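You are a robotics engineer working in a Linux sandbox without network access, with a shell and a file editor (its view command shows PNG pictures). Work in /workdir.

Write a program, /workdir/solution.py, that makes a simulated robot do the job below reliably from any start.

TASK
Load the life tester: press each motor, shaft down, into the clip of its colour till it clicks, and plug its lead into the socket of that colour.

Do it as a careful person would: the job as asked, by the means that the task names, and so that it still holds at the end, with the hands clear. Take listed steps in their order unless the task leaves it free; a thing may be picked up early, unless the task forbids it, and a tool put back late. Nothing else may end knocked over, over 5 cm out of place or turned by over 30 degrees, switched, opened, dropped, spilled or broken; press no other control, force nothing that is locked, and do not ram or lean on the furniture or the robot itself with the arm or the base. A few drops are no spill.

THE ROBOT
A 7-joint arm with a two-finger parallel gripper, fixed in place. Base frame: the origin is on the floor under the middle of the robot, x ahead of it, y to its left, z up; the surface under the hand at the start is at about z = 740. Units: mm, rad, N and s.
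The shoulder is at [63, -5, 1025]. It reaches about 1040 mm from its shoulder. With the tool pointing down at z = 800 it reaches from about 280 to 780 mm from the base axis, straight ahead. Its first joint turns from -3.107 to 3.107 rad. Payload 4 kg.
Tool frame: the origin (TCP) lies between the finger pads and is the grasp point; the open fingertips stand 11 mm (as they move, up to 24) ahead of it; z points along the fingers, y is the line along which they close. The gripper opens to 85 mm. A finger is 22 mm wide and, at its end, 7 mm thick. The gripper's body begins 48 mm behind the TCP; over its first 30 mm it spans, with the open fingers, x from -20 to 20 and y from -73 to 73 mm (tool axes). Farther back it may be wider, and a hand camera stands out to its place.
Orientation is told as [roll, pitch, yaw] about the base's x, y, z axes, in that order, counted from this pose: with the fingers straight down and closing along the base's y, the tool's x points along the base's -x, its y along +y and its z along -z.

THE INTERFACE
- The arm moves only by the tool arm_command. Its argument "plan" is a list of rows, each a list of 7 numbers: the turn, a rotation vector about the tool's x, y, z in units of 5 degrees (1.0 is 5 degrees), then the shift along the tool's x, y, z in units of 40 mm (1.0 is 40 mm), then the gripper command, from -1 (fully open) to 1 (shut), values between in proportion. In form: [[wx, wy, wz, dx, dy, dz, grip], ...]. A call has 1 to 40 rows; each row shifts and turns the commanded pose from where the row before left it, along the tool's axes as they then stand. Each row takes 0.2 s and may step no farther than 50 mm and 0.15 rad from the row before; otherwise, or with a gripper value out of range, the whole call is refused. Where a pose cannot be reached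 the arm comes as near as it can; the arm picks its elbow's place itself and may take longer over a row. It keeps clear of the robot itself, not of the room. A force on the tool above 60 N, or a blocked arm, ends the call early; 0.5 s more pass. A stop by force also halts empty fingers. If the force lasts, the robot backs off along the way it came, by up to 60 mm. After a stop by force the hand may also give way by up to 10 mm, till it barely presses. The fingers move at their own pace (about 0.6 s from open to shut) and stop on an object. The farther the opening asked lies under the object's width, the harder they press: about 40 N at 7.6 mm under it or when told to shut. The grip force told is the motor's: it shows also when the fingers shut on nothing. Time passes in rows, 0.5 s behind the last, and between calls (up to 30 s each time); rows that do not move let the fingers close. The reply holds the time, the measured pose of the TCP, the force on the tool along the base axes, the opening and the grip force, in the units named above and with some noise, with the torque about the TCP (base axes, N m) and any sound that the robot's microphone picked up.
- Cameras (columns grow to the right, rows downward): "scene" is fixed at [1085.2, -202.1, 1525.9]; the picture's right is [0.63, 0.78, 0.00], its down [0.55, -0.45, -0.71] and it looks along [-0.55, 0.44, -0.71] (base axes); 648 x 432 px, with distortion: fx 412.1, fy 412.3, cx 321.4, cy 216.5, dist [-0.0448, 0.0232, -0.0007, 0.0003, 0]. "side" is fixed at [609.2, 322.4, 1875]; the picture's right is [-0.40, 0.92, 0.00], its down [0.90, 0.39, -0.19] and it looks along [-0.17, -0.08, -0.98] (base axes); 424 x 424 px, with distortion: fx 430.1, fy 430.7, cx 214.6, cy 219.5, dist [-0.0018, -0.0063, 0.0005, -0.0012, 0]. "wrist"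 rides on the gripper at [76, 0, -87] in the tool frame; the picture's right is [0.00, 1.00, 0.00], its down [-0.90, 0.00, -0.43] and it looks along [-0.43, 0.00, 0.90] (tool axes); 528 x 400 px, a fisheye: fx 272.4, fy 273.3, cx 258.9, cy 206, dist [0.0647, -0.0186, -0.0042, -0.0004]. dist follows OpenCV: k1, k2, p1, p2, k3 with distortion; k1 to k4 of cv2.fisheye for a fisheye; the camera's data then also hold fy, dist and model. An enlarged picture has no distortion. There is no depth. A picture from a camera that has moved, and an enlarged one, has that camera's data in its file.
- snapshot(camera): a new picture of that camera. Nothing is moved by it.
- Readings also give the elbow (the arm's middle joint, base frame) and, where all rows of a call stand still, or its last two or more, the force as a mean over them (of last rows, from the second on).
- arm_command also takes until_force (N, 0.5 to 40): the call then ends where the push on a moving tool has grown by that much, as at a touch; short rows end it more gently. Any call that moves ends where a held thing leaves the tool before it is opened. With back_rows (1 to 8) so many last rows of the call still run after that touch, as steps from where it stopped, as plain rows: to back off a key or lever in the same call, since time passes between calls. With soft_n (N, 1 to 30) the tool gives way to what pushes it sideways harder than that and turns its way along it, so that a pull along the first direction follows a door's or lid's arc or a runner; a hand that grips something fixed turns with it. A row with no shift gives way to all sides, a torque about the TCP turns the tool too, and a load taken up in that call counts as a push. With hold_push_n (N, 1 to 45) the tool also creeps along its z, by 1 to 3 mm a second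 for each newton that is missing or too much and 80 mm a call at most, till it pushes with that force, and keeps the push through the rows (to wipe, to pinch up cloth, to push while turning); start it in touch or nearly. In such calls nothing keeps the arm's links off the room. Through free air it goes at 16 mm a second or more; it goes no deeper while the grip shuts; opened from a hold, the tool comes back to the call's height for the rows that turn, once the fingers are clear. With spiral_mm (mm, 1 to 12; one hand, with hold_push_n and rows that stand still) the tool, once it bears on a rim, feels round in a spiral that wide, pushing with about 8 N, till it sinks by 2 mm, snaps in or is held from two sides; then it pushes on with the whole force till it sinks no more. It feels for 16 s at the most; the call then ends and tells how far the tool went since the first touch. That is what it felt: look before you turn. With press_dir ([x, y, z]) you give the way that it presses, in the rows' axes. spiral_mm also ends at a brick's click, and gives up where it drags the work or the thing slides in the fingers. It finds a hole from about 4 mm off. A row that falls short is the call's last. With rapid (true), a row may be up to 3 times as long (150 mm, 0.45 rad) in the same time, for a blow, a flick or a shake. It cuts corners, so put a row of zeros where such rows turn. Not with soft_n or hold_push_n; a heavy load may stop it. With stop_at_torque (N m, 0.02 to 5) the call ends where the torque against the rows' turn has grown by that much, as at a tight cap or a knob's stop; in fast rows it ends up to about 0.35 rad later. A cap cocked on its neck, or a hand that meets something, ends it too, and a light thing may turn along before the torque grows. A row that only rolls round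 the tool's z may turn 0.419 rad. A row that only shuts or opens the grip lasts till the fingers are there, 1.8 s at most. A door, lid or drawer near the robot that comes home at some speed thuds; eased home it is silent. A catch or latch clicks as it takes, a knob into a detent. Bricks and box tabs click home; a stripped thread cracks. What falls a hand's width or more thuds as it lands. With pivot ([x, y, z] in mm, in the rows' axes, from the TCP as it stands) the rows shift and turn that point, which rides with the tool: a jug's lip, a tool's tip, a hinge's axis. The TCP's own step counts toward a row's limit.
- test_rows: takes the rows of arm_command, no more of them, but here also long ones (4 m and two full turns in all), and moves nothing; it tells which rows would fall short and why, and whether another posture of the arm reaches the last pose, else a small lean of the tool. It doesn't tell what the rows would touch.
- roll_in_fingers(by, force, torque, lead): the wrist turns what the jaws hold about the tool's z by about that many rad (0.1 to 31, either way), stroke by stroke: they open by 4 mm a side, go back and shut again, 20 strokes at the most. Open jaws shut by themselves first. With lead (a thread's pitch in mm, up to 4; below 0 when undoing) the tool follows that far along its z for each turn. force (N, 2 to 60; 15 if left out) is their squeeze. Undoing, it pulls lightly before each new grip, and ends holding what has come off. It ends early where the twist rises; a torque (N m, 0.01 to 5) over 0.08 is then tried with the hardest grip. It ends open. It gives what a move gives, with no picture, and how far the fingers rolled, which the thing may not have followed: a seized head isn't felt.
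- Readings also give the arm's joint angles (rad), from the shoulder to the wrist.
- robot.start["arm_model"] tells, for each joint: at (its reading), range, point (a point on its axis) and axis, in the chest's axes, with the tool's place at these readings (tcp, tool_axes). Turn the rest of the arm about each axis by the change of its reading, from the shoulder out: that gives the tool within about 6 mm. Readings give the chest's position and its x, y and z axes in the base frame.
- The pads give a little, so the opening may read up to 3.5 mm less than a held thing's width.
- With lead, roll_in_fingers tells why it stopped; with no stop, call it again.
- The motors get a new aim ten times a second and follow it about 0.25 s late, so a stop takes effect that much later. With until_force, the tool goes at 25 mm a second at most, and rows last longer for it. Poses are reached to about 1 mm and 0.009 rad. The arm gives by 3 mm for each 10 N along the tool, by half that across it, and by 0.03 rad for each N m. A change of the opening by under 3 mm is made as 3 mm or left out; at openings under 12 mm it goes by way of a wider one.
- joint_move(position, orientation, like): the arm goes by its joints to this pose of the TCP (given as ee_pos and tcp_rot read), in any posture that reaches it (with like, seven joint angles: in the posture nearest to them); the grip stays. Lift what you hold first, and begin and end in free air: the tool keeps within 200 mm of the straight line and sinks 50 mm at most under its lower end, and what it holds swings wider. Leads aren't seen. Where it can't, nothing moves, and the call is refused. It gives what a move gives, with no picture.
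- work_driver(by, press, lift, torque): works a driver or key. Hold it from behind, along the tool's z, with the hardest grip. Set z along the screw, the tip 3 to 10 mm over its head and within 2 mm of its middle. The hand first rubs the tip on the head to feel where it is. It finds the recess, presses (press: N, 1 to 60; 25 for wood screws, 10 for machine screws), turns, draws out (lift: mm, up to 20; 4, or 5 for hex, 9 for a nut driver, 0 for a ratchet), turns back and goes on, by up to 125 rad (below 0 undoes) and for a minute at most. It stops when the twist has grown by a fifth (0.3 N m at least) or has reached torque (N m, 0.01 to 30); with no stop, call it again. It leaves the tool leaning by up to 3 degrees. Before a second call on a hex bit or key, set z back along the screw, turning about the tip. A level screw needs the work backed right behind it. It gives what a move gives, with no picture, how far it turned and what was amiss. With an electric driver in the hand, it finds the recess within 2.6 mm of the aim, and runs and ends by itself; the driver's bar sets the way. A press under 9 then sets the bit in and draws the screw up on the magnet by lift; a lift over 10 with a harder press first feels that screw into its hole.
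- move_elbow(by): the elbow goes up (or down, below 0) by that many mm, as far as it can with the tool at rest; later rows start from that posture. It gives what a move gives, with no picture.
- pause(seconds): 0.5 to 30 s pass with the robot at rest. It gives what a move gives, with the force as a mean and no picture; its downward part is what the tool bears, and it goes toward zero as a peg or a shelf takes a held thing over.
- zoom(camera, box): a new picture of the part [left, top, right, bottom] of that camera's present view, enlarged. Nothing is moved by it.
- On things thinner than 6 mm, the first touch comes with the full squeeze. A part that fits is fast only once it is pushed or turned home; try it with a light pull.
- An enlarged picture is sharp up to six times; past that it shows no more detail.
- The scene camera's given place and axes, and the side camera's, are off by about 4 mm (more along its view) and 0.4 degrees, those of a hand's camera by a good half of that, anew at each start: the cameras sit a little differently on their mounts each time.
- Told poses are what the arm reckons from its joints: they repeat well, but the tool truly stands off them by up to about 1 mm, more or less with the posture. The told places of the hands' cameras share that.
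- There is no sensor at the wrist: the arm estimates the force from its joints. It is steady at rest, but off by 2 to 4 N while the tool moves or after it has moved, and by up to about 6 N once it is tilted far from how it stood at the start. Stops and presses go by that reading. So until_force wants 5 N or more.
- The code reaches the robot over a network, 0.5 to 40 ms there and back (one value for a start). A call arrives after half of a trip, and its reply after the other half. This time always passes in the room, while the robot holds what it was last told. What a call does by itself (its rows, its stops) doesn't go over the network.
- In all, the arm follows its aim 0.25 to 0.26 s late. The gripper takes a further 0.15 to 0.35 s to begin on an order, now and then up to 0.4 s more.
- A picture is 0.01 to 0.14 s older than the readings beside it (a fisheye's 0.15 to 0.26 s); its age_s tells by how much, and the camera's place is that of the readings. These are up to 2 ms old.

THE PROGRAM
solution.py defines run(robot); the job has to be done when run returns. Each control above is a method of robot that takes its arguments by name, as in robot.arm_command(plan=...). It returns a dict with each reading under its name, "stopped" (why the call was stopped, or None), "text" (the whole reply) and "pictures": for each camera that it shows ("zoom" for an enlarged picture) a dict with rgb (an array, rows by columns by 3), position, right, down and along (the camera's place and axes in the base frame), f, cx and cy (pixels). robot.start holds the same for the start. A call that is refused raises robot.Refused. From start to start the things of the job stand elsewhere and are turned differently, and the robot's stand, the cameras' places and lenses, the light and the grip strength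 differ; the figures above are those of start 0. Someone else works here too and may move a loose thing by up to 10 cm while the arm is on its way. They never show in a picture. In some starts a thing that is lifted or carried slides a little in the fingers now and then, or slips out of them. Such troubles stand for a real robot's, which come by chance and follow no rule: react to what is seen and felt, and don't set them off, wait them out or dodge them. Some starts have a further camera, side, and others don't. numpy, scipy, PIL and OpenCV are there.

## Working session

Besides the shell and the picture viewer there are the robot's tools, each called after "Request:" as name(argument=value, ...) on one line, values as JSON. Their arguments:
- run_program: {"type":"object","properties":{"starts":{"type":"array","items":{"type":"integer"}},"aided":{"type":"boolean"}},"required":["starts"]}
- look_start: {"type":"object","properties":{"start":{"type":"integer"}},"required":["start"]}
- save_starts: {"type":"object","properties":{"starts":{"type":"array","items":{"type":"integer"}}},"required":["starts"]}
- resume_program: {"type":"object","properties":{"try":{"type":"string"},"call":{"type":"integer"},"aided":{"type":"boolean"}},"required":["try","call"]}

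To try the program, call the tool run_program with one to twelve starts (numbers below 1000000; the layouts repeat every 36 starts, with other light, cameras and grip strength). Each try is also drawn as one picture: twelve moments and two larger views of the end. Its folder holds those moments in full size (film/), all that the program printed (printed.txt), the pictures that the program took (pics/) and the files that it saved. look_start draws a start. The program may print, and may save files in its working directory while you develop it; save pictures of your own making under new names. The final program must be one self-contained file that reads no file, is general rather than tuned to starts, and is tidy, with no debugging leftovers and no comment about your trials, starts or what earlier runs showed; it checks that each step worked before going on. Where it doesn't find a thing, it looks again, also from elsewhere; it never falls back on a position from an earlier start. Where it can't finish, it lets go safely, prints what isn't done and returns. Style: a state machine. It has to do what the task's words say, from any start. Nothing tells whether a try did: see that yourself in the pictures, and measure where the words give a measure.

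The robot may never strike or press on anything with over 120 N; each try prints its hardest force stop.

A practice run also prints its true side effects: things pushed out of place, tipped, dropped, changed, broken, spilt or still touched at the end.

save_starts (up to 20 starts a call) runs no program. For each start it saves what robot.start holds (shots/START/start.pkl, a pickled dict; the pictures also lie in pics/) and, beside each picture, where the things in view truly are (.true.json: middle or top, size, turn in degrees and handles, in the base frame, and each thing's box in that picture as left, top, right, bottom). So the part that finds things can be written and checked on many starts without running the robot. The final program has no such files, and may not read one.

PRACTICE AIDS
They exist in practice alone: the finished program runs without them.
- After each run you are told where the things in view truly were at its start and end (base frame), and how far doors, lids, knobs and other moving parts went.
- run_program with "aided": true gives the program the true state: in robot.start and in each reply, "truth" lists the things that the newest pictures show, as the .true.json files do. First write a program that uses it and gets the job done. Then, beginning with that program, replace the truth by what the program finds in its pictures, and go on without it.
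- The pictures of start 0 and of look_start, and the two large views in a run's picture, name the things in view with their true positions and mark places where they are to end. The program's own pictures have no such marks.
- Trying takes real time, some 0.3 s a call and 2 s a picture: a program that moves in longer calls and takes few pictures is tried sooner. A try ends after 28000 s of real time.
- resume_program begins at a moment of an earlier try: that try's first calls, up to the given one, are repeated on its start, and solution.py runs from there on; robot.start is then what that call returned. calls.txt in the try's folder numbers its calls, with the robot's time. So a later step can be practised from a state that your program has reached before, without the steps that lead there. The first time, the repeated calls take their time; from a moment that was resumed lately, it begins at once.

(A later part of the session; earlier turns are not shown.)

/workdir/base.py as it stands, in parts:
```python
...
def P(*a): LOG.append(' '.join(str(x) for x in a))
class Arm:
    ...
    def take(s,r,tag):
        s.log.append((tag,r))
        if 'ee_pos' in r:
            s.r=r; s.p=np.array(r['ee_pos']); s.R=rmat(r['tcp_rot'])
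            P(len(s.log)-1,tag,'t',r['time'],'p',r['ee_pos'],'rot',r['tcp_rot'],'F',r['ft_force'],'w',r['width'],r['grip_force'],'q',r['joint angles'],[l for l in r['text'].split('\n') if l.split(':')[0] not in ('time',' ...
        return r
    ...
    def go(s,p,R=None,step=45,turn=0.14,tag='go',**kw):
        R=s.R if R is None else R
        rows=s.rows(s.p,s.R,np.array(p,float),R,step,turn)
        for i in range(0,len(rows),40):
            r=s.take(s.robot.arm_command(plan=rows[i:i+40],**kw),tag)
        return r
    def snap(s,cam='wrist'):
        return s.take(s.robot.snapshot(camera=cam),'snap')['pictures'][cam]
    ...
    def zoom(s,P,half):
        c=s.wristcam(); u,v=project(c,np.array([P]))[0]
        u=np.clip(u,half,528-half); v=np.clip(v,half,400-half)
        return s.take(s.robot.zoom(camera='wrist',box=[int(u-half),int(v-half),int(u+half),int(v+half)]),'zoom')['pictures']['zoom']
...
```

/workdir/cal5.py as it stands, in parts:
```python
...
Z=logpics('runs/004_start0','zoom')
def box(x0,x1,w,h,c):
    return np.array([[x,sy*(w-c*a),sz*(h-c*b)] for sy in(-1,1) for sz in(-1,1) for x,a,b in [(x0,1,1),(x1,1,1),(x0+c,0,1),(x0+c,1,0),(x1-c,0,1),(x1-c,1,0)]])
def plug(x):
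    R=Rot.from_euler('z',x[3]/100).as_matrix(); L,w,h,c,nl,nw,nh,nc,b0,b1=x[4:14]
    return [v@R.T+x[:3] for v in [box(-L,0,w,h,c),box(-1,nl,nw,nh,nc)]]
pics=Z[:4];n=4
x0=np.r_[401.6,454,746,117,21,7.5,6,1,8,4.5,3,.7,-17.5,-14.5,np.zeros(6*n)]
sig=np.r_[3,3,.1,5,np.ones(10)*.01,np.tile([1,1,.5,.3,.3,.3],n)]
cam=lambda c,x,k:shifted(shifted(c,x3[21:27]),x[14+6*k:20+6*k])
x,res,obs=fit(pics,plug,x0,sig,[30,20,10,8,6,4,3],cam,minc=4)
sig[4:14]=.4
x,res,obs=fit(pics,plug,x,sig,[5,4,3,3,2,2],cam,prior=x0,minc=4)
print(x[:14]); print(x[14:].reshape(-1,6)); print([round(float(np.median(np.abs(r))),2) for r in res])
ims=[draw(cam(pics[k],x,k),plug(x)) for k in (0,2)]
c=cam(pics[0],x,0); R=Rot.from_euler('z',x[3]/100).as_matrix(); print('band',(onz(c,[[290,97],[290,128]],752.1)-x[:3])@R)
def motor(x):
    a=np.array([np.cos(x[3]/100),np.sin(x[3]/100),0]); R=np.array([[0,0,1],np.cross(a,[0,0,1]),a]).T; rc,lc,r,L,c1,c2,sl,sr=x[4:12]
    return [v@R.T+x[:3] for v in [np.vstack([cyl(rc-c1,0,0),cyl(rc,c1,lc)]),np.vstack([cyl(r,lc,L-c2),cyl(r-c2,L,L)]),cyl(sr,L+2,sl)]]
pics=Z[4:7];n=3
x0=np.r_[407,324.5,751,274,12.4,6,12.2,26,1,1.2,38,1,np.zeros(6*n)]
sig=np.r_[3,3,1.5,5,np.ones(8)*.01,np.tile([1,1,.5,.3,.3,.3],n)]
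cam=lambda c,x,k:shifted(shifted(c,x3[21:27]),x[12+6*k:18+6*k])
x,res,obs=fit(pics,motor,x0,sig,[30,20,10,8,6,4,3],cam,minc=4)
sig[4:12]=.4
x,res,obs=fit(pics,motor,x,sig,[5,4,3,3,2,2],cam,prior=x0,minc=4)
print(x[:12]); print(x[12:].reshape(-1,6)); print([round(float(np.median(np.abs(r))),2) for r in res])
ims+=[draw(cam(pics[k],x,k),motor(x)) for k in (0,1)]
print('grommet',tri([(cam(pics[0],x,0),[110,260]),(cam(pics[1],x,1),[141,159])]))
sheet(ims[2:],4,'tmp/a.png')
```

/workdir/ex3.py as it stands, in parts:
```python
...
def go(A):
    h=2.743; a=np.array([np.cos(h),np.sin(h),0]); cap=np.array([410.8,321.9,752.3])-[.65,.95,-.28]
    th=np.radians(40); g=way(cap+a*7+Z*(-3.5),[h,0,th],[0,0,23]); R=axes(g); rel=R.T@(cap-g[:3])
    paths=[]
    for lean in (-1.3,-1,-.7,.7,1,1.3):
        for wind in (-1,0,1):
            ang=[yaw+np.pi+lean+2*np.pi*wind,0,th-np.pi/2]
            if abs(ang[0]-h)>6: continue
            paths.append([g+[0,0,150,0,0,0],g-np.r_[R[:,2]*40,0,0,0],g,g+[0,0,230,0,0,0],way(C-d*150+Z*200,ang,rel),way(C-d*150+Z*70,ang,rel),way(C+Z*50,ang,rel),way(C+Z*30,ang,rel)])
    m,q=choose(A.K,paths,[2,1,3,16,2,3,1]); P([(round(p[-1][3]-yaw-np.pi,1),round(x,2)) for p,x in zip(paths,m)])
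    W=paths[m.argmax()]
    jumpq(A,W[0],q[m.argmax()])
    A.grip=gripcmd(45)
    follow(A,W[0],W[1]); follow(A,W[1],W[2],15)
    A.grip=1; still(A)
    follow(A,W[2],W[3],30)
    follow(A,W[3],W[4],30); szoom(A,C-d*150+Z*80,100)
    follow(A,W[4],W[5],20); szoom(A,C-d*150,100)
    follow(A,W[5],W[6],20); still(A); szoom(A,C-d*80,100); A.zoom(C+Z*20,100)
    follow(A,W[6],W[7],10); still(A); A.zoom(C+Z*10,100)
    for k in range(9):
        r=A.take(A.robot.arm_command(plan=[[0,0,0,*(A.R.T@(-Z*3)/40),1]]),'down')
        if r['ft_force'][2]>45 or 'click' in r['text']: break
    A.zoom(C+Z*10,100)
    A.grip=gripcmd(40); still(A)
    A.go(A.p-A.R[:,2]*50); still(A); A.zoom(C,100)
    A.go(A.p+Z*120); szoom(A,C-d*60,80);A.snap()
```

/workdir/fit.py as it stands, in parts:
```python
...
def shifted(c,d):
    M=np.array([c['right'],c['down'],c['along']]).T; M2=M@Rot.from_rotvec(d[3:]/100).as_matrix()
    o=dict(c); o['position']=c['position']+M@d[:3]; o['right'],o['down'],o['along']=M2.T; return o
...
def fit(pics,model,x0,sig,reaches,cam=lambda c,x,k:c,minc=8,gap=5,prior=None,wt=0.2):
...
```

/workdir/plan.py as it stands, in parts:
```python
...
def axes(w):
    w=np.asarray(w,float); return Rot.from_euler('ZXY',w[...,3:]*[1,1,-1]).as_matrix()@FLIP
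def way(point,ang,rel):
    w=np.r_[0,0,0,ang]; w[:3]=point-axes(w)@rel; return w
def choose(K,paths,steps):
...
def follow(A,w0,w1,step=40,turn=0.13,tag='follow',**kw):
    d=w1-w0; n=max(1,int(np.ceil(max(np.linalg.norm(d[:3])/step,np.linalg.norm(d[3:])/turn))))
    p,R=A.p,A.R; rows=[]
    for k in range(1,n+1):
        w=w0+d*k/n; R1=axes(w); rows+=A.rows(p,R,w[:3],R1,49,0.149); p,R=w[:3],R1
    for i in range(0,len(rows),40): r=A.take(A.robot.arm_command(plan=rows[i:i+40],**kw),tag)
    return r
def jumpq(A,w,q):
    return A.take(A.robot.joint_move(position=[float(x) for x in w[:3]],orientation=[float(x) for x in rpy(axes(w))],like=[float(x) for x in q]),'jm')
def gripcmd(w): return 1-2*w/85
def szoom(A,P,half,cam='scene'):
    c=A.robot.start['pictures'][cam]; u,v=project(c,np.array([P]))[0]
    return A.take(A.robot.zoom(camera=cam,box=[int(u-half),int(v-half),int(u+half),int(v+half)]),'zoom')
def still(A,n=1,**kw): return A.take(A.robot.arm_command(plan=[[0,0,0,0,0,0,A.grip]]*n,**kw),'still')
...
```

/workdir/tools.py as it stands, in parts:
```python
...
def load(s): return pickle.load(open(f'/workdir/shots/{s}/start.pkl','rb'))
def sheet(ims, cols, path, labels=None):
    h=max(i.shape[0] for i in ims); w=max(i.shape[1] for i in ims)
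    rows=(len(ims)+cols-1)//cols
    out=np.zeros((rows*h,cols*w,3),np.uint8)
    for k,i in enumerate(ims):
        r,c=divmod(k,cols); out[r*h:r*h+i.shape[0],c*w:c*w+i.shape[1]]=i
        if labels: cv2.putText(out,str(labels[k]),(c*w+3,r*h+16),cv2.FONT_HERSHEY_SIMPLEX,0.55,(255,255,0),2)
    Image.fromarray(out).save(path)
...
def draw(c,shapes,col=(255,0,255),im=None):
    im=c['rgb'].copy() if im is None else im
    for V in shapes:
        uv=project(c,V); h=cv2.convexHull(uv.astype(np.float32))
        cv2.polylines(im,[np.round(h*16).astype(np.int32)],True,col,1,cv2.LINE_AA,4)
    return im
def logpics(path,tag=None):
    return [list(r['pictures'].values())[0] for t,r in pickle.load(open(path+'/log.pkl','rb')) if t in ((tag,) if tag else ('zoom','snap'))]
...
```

```bash
cd /workdir
python3 - <<'E'
from tools import *
for s in [0,36,1,37,8,44,23,59,52,88]:
    if not os.path.exists(f'shots/{s}/start.pkl'): print(s,'none'); continue
    T={}
    for c in ['scene','wrist','side']:
        if os.path.exists(f'shots/{s}/pics/000_{c}.true.json'):
            for t in json.load(open(f'shots/{s}/pics/000_{c}.true.json'))['things']:
                if 'test motor' in t['name']: T[t['name'][:3]]=[int(x) for x in t['centre'][:2]]+[int(t['yaw'])]
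    d=load(s); print(s,T,list(d['pictures']),d['pictures']['wrist']['f'],d['ee_pos'])
E
```

```text
0 {'red': [443, 686, -8], 'yel': [683, 53, -59], 'gre': [394, 330, 67], 'blu': [770, -36, 35], 'ora': [238, 496, 71]} ['scene', 'wrist', 'side'] 272.4 [370.6, 267.2, 1104.4]
36 {'red': [443, 686, -8], 'yel': [683, 53, -59], 'gre': [394, 330, 67], 'blu': [770, -36, 35], 'ora': [238, 496, 71]} ['scene', 'wrist', 'side'] 272.4 [343.6, 305.5, 1080.8]
1 {'red': [472, 119, -130], 'yel': [743, -227, -20], 'gre': [465, 261, -6], 'blu': [463, -353, 18], 'ora': [455, 390, 97]} ['scene', 'wrist', 'side'] 272.4 [426.6, 190.7, 1058.5]
37 {'red': [472, 119, -130], 'yel': [743, -227, -20], 'gre': [465, 261, -6], 'blu': [463, -353, 18], 'ora': [455, 390, 97]} ['scene', 'wrist', 'side'] 272.4 [484.0, -247.3, 1051.2]
8 {'red': [384, -98, -73], 'yel': [472, -541, -74], 'gre': [472, -31, -73], 'blu': [718, -494, -64], 'ora': [458, 84, -63]} ['scene', 'wrist', 'side'] 272.4 [543.2, -6.8, 1011.4]
44 {'red': [384, -98, -73], 'yel': [472, -541, -74], 'gre': [472, -31, -73], 'blu': [718, -494, -64], 'ora': [458, 84, -63]} ['scene', 'wrist', 'side'] 272.4 [309.2, -330.6, 1078.4]
23 {'red': [341, 375, -32], 'yel': [876, -166, -100], 'gre': [496, 357, -31], 'blu': [905, 131, 66], 'ora': [311, 451, -99]} ['scene', 'wrist', 'side'] 272.4 [427.0, 165.7, 1064.4]
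59 {'red': [341, 375, -32], 'yel': [876, -166, -100], 'gre': [496, 357, -31], 'blu': [905, 131, 66], 'ora': [311, 451, -99]} ['scene', 'wrist', 'side'] 272.4 [364.2, 298.3, 1054.0]
52 {'red': [560, 222, -36], 'yel': [566, -333, 27], 'gre': [766, 315, 23], 'blu': [564, -288, 17], 'ora': [442, 177, 178]} ['scene', 'wrist', 'side'] 272.4 [435.1, -148.7, 1081.6]
88 none
```

```bash
cd /workdir; python3 - <<'E'
s=open('ex3.py').read()
s=s.replace("cap=np.array([410.8,321.9,752.3])","cap=np.array([405.7,324.0,752.3])").replace("cap+a*7+Z*(-3.5)","cap+a*4.5+Z*(-3.5)")
s=s.replace("; szoom(A,C-d*150+Z*80,100)","").replace("; szoom(A,C-d*150,100)","").replace(" szoom(A,C-d*80,100);","")
s=s.replace("way(C+Z*30,ang,rel)","way(C+Z*30,ang,rel)").replace("range(9)","range(14)").replace("'click' in","'heard' in").replace("-Z*3)/40","-Z*2)/40")
s=s.replace("    A.go(A.p+Z*120); szoom(A,C-d*60,80);A.snap()\n","    A.go(A.p+Z*120); plugit(A)\n")
s+='''
def box(x0,x1,w,h,c):
    return np.array([[x,sy*(w-c*a),sz*(h-c*b)] for sy in(-1,1) for sz in(-1,1) for x,a,b in [(x0,1,1),(x1,1,1),(x0+c,0,1),(x0+c,1,0),(x1-c,0,1),(x1-c,1,0)]])
PL=[box(-21,0,7.5,6,1),box(-1,8,4.5,3.05,.75)]
CAL=np.array([-2.12,2.42,0.76,-0.27,0.28,0.05])
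def cal(c):
    c=shifted(c,CAL); c['position']=c['position']-[.65,.95,-.28]; return c
def pose(x,p,R): return p+R@x[:3],R@Rot.from_rotvec(x[3:6]/100).as_matrix()
def fitobj(c,shapes,p,R,sig,reach):
    def model(x):
        pp,RR=pose(x,p,R); return [v@RR.T+pp for v in shapes]
    x,res,_=fit([c],model,np.zeros(6),np.array(sig),reach,minc=4); P('fit',np.round(x,2),np.median(np.abs(res[0])))
    SH.append((c,model(x)))
    return pose(x,p,R)
SH=[]
def plugit(A):
    t=[t for t in A.robot.snapshot(camera='side')['truth']['things'] if t['name']=='green-banded plug'][0]; P(t)
    h=np.radians(t['yaw']+90); n=np.array([np.cos(h),np.sin(h),0]); 
    if n@d>0: h+=np.pi; n=-n
    sh=np.array(t['centre'])+n*6.5-[1,1,0]; R=Rot.from_euler('z',h).as_matrix()
    S=C-d*40.1-Z*44.3
    paths=[]
    g=way(sh-n*14-Z*4,[h+np.pi,0,0],[0,0,23.5]); rel=axes(g).T@(sh-g[:3])
    for wind in (-2,-1,0,1):
        ang=[yaw+np.pi+2*np.pi*wind,0,0]
        if abs(ang[0]-g[3])>4.5: continue
        paths.append([g+[0,0,150,0,0,0],g+[0,0,40,0,0,0],g,g+[0,0,30,0,0,0],way(S-d*55+Z*8,ang,rel),way(S-d*16,ang,rel)])
    m,q=choose(A.K,paths,[2,1,1,16,2]); P(m); W=paths[m.argmax()]
    jumpq(A,W[0],q[m.argmax()]); A.grip=gripcmd(32); follow(A,W[0],W[1]); still(A)
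    c=cal(A.zoom(sh,45)); sh,R=fitobj(c,PL,sh,R,[3,3,.5,1,1,5],[25,20,12,8,4,3])
    n=R[:,0]*[1,1,0]; h2=np.arctan2(n[1],n[0]); h+=(h2-h+np.pi)%(2*np.pi)-np.pi
    g=way(sh-n*14-Z*4,[h+np.pi,0,0],[0,0,23.5])
    follow(A,W[1],g,15); A.grip=1; still(A)
    rp,rR=A.R.T@(sh-A.p),A.R.T@R
    follow(A,g,W[3]); follow(A,W[3],W[4]); szoom(A,S,50); follow(A,W[4],W[5],20)
    Rt=Rot.from_euler('z',yaw).as_matrix()
    for it in range(2):
        still(A); c=cal(A.zoom(S,70))
        pp,pR=fitobj(c,PL,A.p+A.R@rp,A.R@rR,[1,1,1,2,2,2],[10,6,4,3])
        sock=[np.array([[0,-5.2,-3.67],[0,-5.2,3.67],[0,5.2,3.67],[0,5.2,-3.67]]),np.array([[0,-18,14.2],[0,-18,20.1],[0,18,20.1],[0,18,14.2]])]
        sp,sR=fitobj(c,sock,S,Rt,[1,1,1,.3,.3,.3],[10,6,4,3])
        e=sR.T@(sp-pp); P('err',e,Rot.from_matrix(sR.T@pR).as_rotvec())
        A.go(A.p+sR@(e-[11 if it else 14,0,0]),step=5)
    for k in range(14):
        r=A.take(A.robot.arm_command(plan=[[0,0,0,*(A.R.T@(d*1.5)/40),1]]),'push')
        if -(r['ft_force']@d)>40 or 'heard' in r['text']: break
    A.zoom(S,70); A.grip=gripcmd(24); still(A); A.go(A.p+Z*30); A.zoom(S,70); A.go(A.p+Z*120); szoom(A,S,40); szoom(A,S,40,'side')
    pickle.dump(SH,open('sh.pkl','wb'))
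'''
open('ex4.py','w').write(s)
E
cat base.py kin.py plan.py fit.py ex4.py > solution.py
```

```text
(no output)
```

Request:
run_program(starts=[0], aided=true)

```text
start 0: the program crashed; ended at 34 s after 34 calls; force stops 0; side effects: none; picture: runs/010_start0/film.png
truly, at the start (base frame, mm): motor lead middle [442.0, 634.0, 749.0]; red test motor middle [443.0, 686.0, 752.0], turned -8.0 degrees; red-banded plug middle [451.0, 565.0, 746.0], turned -43.0 degrees; motor lead middle [726.0, 103.0, 751.0]; yellow test motor middle [683.0, 53.0, 752.0], turned -59.0 degrees; yellow-banded plug middle [796.0, 176.0, 746.0], turned -73.0 degrees; motor lead middle [386.0, 353.0, 745.0]; green test motor middle [394.0, 330.0, 752.0], turned 67.0 degrees; green-banded plug middle [402.0, 451.0, 746.0], turned -23.0 degrees; motor lead middle [801.0, 3.0, 745.0]; blue test motor middle [770.0, -36.0, 752.0], turned 35.0 degrees; blue-banded plug middle [882.0, 89.0, 746.0], turned -46.0 degrees; motor lead middle [272.0, 536.0, 744.0]; orange test motor middle [238.0, 496.0, 752.0], turned 71.0 degrees; orange-banded plug middle [351.0, 619.0, 746.0], turned -51.0 degrees; motor lead middle [773.0, 28.0, 743.0]
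truly, at the end (base frame, mm): motor lead middle [442.0, 634.0, 749.0]; red test motor middle [443.0, 686.0, 752.0], turned -8.0 degrees; red-banded plug middle [451.0, 565.0, 746.0], turned -43.0 degrees; motor lead middle [726.0, 103.0, 751.0]; yellow test motor middle [683.0, 53.0, 752.0], turned -59.0 degrees; yellow-banded plug middle [796.0, 176.0, 746.0], turned -73.0 degrees; motor lead middle [567.0, 284.0, 798.0]; green test motor middle [579.0, 340.0, 812.0], turned 127.0 degrees; green-banded plug middle [490.0, 229.0, 747.0], turned 130.0 degrees; motor lead middle [801.0, 3.0, 745.0]; blue test motor middle [770.0, -36.0, 752.0], turned 35.0 degrees; blue-banded plug middle [882.0, 89.0, 746.0], turned -46.0 degrees; motor lead middle [272.0, 536.0, 744.0]; orange test motor middle [238.0, 496.0, 752.0], turned 71.0 degrees; orange-banded plug middle [351.0, 619.0, 746.0], turned -51.0 degrees; motor lead middle [773.0, 28.0, 743.0]
Traceback (most recent call last):
  File "solution.py", line 136, in run
    try: go(A)
         ~~^^^
  File "solution.py", line 216, in go
    A.go(A.p+Z*120); plugit(A)
                     ~~~~~~^^^
  File "solution.py", line 233, in plugit
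    t=[t for t in A.robot.snapshot(camera='side')['truth']['things'] if t['name']=='green-banded plug'][0]; P(t)
                  ~~~~~~~~~~~~~~~~~~~~~~~~~~~~~~~~~~~~~~~~^^^^^^^^^^
TypeError: list indices must be integers or slices, not str
```

```bash
cd /workdir; tail -n +11 runs/009_start0/log.txt | sed 's/q \[[^]]*\]//; s/rot \[[^]]*\]//' | cut -c1-170 ; python3 -c "
from tools import *
P=logpics('runs/009_start0')
S=pickle.load(open('runs/009_start0/sh.pkl','rb'))
ims=[P[2]['rgb'],draw(*S[0]),P[5]['rgb'],draw(*S[3],im=draw(*S[4]))]+[p['rgb'] for p in P[-4:]]
sheet([cv2.resize(p,(400,400),interpolation=cv2.INTER_AREA) for p in ims],4,'tmp/a.png',list(range(8)))
"
```

```text
tail: cannot open 'runs/009_start0/log.txt' for reading: No such file or directory
Traceback (most recent call last):
  File "<string>", line 3, in <module>
    P=logpics('runs/009_start0')
  File "/workdir/tools.py", line 41, in logpics
    return [list(r['pictures'].values())[0] for t,r in pickle.load(open(path+'/log.pkl','rb')) if t in ((tag,) if tag else ('zoom','snap'))]
                                                                   ~~~~^^^^^^^^^^^^^^^^^^^^^^
FileNotFoundError: [Errno 2] No such file or directory: 'runs/009_start0/log.pkl'
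```

View /workdir/tmp/a.png

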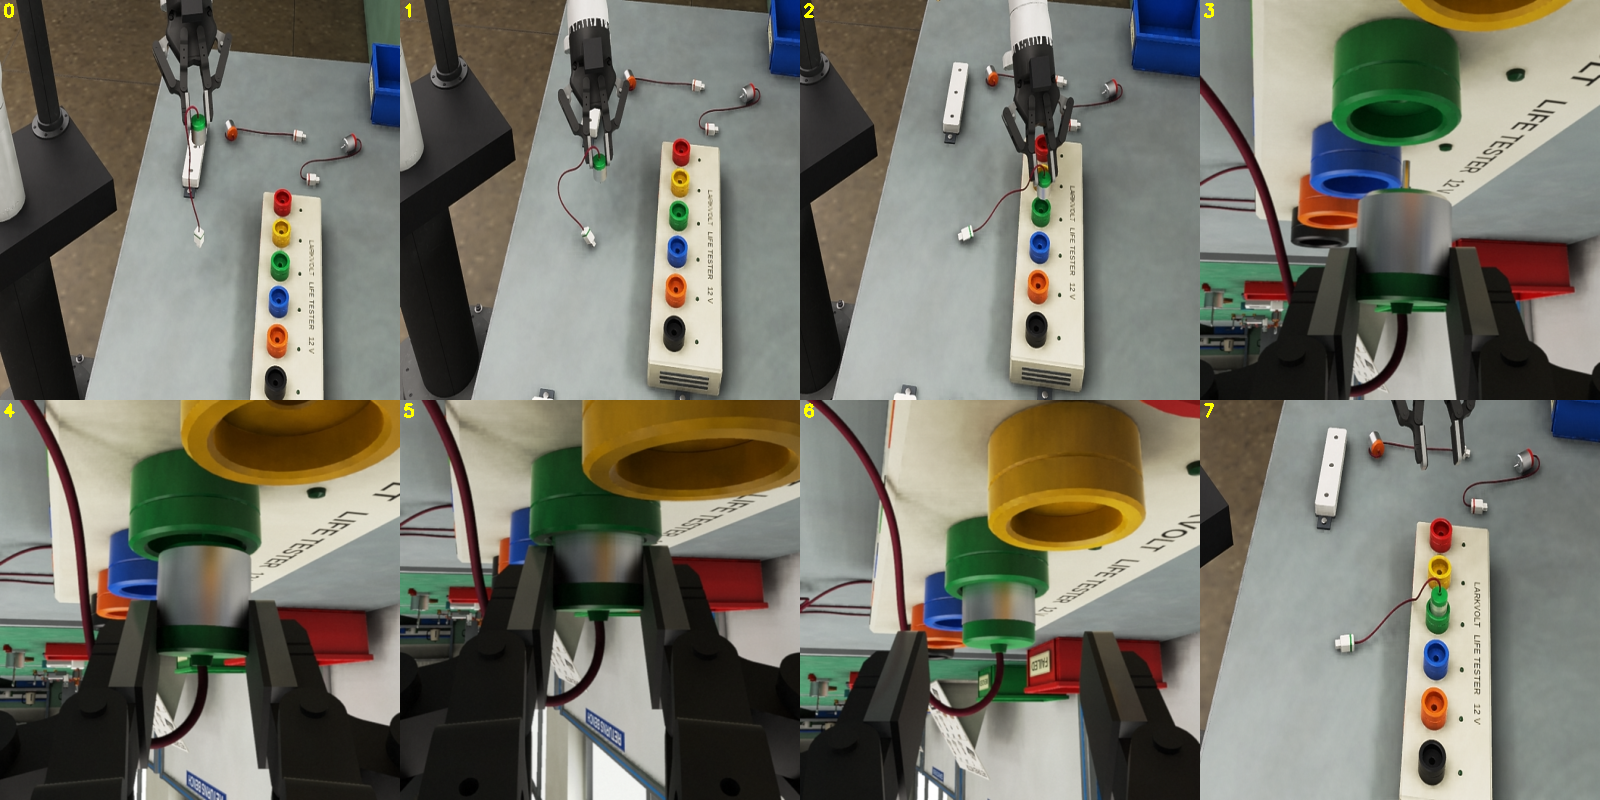

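```bash
cd /workdir; tail -n +11 runs/010_start0/log.txt | sed 's/q \[[^]]*\]//' | cut -c1-170 ; python3 -c "
from tools import *
P=logpics('runs/010_start0')
sheet([p['rgb'] for p in P[1:4]],3,'tmp/a.png',list(range(8)))
log=pickle.load(open('runs/010_start0/log.pkl','rb'))
print(log[-1][1].keys())
"
```

```text
9 still t 17.0 p [567.6, 347.4, 870.7] rot [0.007, -0.867, -0.517] F [-2.4, -0.6, -0.4] w 24.7 40.1  ['mean force: [-2.19, -0.74, -0.56]']
11 follow t 18.0 p [567.9, 347.5, 849.1] rot [0.005, -0.876, -0.522] F [-0.8, 1.3, 0.2] w 24.7 39.5  []
12 still t 18.7 p [568.0, 347.2, 849.6] rot [0.005, -0.876, -0.524] F [-1.1, 1.4, 0.2] w 24.7 39.8  ['mean force: [-1.03, 1.4, 0.15]']
14 down t 19.5 p [568.0, 347.0, 847.1] rot [0.005, -0.876, -0.522] F [-1.4, 0.4, 0.2] w 24.7 40.0  []
15 down t 20.3 p [568.1, 347.3, 845.9] rot [0.005, -0.876, -0.522] F [-1.6, 0.8, 0.1] w 24.7 39.5  []
16 down t 21.0 p [568.0, 347.2, 843.5] rot [0.003, -0.876, -0.522] F [-2.5, 0.9, -0.8] w 24.7 39.1  []
17 down t 21.7 p [567.9, 347.1, 842.1] rot [0.005, -0.878, -0.524] F [-1.6, 1.2, 1.3] w 24.7 39.7  []
18 down t 22.5 p [567.6, 347.2, 841.8] rot [0.007, -0.88, -0.525] F [-2.4, 0.7, 3.0] w 24.7 39.7  []
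19 down t 23.2 p [567.2, 347.1, 841.7] rot [0.01, -0.882, -0.529] F [-3.5, 0.4, 6.5] w 24.7 39.8  []
20 down t 23.9 p [567.0, 347.1, 841.6] rot [0.012, -0.885, -0.532] F [-4.4, -0.4, 9.5] w 24.7 39.5  []
21 down t 24.7 p [566.9, 347.0, 841.5] rot [0.016, -0.885, -0.534] F [-6.5, -0.5, 12.5] w 24.7 40.0  []
22 down t 25.4 p [566.8, 347.1, 841.4] rot [0.017, -0.888, -0.538] F [-7.5, -1.0, 15.5] w 24.7 39.7  []
23 down t 26.2 p [566.8, 347.2, 841.3] rot [0.016, -0.89, -0.538] F [-10.0, -3.1, 18.8] w 24.7 40.3  []
24 down t 26.9 p [566.7, 347.1, 841.2] rot [0.021, -0.893, -0.541] F [-10.2, -2.3, 21.0] w 24.7 40.1  []
25 down t 27.6 p [566.5, 347.4, 840.7] rot [0.023, -0.895, -0.543] F [-10.5, -2.5, 23.4] w 24.7 40.0  []
26 down t 28.4 p [566.3, 347.4, 840.4] rot [0.025, -0.897, -0.545] F [-11.8, -3.4, 25.7] w 24.7 39.7  []
27 down t 29.1 p [566.8, 346.1, 833.7] rot [0.012, -0.894, -0.536] F [-11.7, -4.0, 20.5] w 24.3 39.7  []
29 still t 30.8 p [566.8, 346.3, 833.4] rot [0.01, -0.894, -0.534] F [-3.5, 1.2, 0.0] w 40.3 0.0  ['mean force: [-3.66, 0.84, 0.83]']
30 go t 31.7 p [534.0, 366.0, 853.3] rot [0.002, -0.874, -0.518] F [-0.6, 0.6, -0.4] w 40.3 0.0  []
31 still t 32.5 p [534.1, 366.0, 853.4] rot [0.002, -0.874, -0.518] F [-0.4, 0.8, -1.3] w 40.3 0.1  ['mean force: [-0.48, 0.78, -1.08]']
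33 go t 33.6 p [534.2, 366.0, 973.8] rot [0.001, -0.871, -0.517] F [-0.7, 0.4, -0.5] w 40.3 0.1  []
dict_keys(['stopped', 'text', 'time', 'ee_pos', 'tcp_rot', 'ft_force', 'moment', 'width', 'grip_force', 'joint angles', 'elbow', "joints allow a turn about the tool's z of", 'chest position', 'chest axes', 'truth', 'pictures'])
```

View /workdir/tmp/a.png

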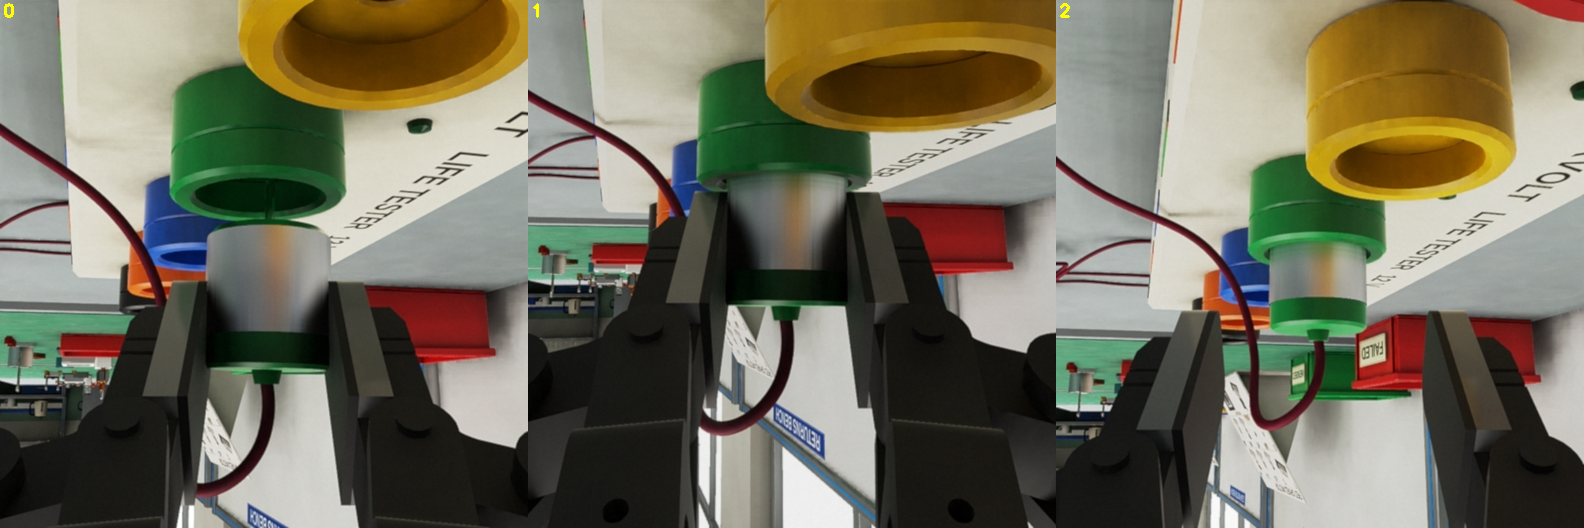

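```bash
cd /workdir
mkdir -p src; cat > src/a_base.py <<'E'
"""Load the life tester: press each motor into the clip of its colour, then plug its lead in."""
import cv2
import numpy as np
from scipy.spatial.transform import Rotation as Rot

# Units: mm, rad, N. Colour hues are in degrees.
UP = np.array([0.0, 0.0, 1.0])
BENCH = 740.0
HUES = {"red": 358.0, "orange": 19.0, "yellow": 45.0, "green": 137.0, "blue": 222.0}
COLOURS = (*HUES, "black")


def unit(v):
    return np.asarray(v, float) / np.linalg.norm(v)


def wrap(angle):
    return (angle + np.pi) % (2 * np.pi) - np.pi


def level(heading):
    return np.array([np.cos(heading), np.sin(heading), 0.0])


def heading_of(v):
    return np.arctan2(v[1], v[0])


def turn(rotvec):
    return Rot.from_rotvec(rotvec).as_matrix()


class Pose:
    """A place and three axes (the columns of R)."""

    def __init__(self, p, R):
        self.p, self.R = np.array(p, float), np.array(R, float)

    def __call__(self, local):
        return np.asarray(local, float) @ self.R.T + self.p

    def __mul__(self, other):
        return Pose(self(other.p), self.R @ other.R)

    def local(self, points):
        return (np.asarray(points, float) - self.p) @ self.R

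    def inverse(self):
        return Pose(-self.p @ self.R, self.R.T)

    def nudged(self, x):
        """Shifted by x[:3] and turned by x[3:], both in its own axes."""
        return self * Pose(x[:3], turn(x[3:]))


def upright(p, heading):
    return Pose(p, turn(UP * heading))


# ---------------------------------------------------------------- pictures

class View:
    """A picture with its camera, whose axes are right, down and along."""

    def __init__(self, picture):
        self.rgb = np.ascontiguousarray(picture["rgb"], np.uint8)
        self.pose = Pose(picture["position"], np.array([picture[k] for k in ("right", "down", "along")]).T)
        self.focal = np.array([picture["f"], picture.get("fy", picture["f"])])
        self.centre = np.array([picture["cx"], picture["cy"]])
        self.model, self.dist = picture.get("model"), picture.get("dist")
        self.size = np.array(self.rgb.shape[1::-1])
        self.lab = cv2.GaussianBlur(cv2.cvtColor(self.rgb.astype(np.float32) / 255, cv2.COLOR_RGB2Lab), (0, 0), 0.7)

    def _stretch(self, angle):
        return 1 + sum(k * angle ** (2 * i + 2) for i, k in enumerate(self.dist))

    def project(self, points):
        c = self.pose.local(points)
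        if self.model == "fisheye":
            r = np.hypot(c[..., :1], c[..., 1:2]) + 1e-9
            angle = np.minimum(np.arctan2(r, c[..., 2:]), 1.5)
            xy = c[..., :2] / r * angle * self._stretch(angle)
        else:
            xy = c[..., :2] / np.maximum(c[..., 2:], 1.0)
            if self.model == "radial":
                r2 = np.minimum((xy ** 2).sum(-1, keepdims=True), 1.5)
                xy = xy * (1 + self.dist[0] * r2 + self.dist[1] * r2 ** 2)
        return xy * self.focal + self.centre

    def rays(self, pixels):
        xy = (np.asarray(pixels, float) - self.centre) / self.focal
        r = np.linalg.norm(xy, axis=-1, keepdims=True) + 1e-9
        true = r
        for _ in range(8 if self.model else 0):
            true = r / (self._stretch(true) if self.model == "fisheye"
                        else 1 + self.dist[0] * true ** 2 + self.dist[1] * true ** 4)
        angle = true if self.model == "fisheye" else np.arctan(true)
        return np.concatenate([xy / r * np.sin(angle), np.cos(angle)], -1) @ self.pose.R.T

    def at_height(self, pixels, z):
        d = self.rays(pixels)
        return self.pose.p + d * (z - self.pose.p[2]) / np.minimum(d[..., 2:], -0.05)

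    def inside(self, pixels, margin=1):
        return ((pixels >= margin) & (pixels <= self.size - 1 - margin)).all(-1)

    def scale(self, point):
        """Pixels to the millimetre at that point."""
        return self.focal[0] / np.linalg.norm(point - self.pose.p)
E
cat > t1.py <<'E'
exec(open('src/a_base.py').read())
import pickle,glob
from tools import sheet
np.set_printoptions(precision=2,suppress=True,linewidth=200)
rows=[]
for s in sorted(int(x.split('/')[1]) for x in glob.glob('shots/*/start.pkl')):
    d=pickle.load(open(f'shots/{s}/start.pkl','rb'))
    for cam in ('scene','wrist'):
        v=View(d['pictures'][cam]); hsv=cv2.cvtColor(v.rgb.astype(np.float32)/255,cv2.COLOR_RGB2HSV)
        out=[]
        for c,h in HUES.items():
            dh=(hsv[...,0]-h+180)%360-180
            m=(np.abs(dh)<(11 if h<60 or h>300 else 25))&(hsv[...,1]>.55)&(hsv[...,2]>.15)
            n,l,st,ce=cv2.connectedComponentsWithStats(m.astype(np.uint8))
            best=None
            for k in range(1,n):
                P=v.at_height(ce[k],800); a=st[k,4]/v.scale(P)**2
                if 500<a<1700 and 520<np.hypot(*P[:2])<850 and (best is None or a>best[0]): best=(a,np.median(dh[l==k]),np.median(hsv[...,1][l==k]),np.median(hsv[...,2][l==k]))
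            out.append(best or (np.nan,)*4)
        rows.append((cam,np.array(out)))
for cam in ('scene','wrist'):
    A=np.array([o for c,o in rows if c==cam])
    for j,n in enumerate(['area','dhue','sat','val']): print(cam,n,*[np.nanpercentile(A[:,i,j],[3,50,97]) for i in range(5)])
    print(np.isnan(A[...,0]).sum(0))
S=list(range(0,36,3))
sheet([cv2.resize(pickle.load(open(f'shots/{s}/start.pkl','rb'))['pictures']['wrist']['rgb'],(396,300),interpolation=cv2.INTER_AREA) for s in S],4,'tmp/a.png',S)
E
python3 t1.py
```

```text
scene area [ 875.95  999.54 1115.73] [1021.66 1128.81 1247.53] [ 986.73 1074.09 1164.08] [571.9  798.25 941.08] [ 827.75  953.73 1053.9 ]
scene dhue [2.73 3.68 4.69] [-3.56 -1.74 -0.39] [-6.2  -3.92 -1.26] [-10.06  -5.3   -1.02] [-0.39  0.9   2.49]
scene sat [0.75 0.87 0.91] [0.81 0.87 0.89] [0.8  0.88 0.91] [0.65 0.73 0.8 ] [0.69 0.77 0.83]
scene val [0.29 0.38 0.52] [0.38 0.51 0.65] [0.37 0.49 0.64] [0.22 0.25 0.33] [0.25 0.33 0.43]
[0 0 0 2 0]
wrist area [ 918.61 1107.5  1236.73] [ 756.72 1166.94 1367.19] [ 845.09 1168.01 1302.5 ] [ 833.65  969.95 1091.23] [ 883.06 1037.45 1183.29]
wrist dhue [2.   3.38 5.16] [-2.83 -0.81  1.  ] [-6.52 -2.7   2.22] [-9.13 -3.23  1.04] [-1.55  0.    1.26]
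wrist sat [0.81 0.84 0.88] [0.81 0.86 0.88] [0.84 0.87 0.9 ] [0.69 0.74 0.8 ] [0.72 0.78 0.83]
wrist val [0.44 0.51 0.63] [0.52 0.65 0.76] [0.53 0.64 0.76] [0.29 0.35 0.45] [0.32 0.45 0.57]
[8 0 3 4 2]
```

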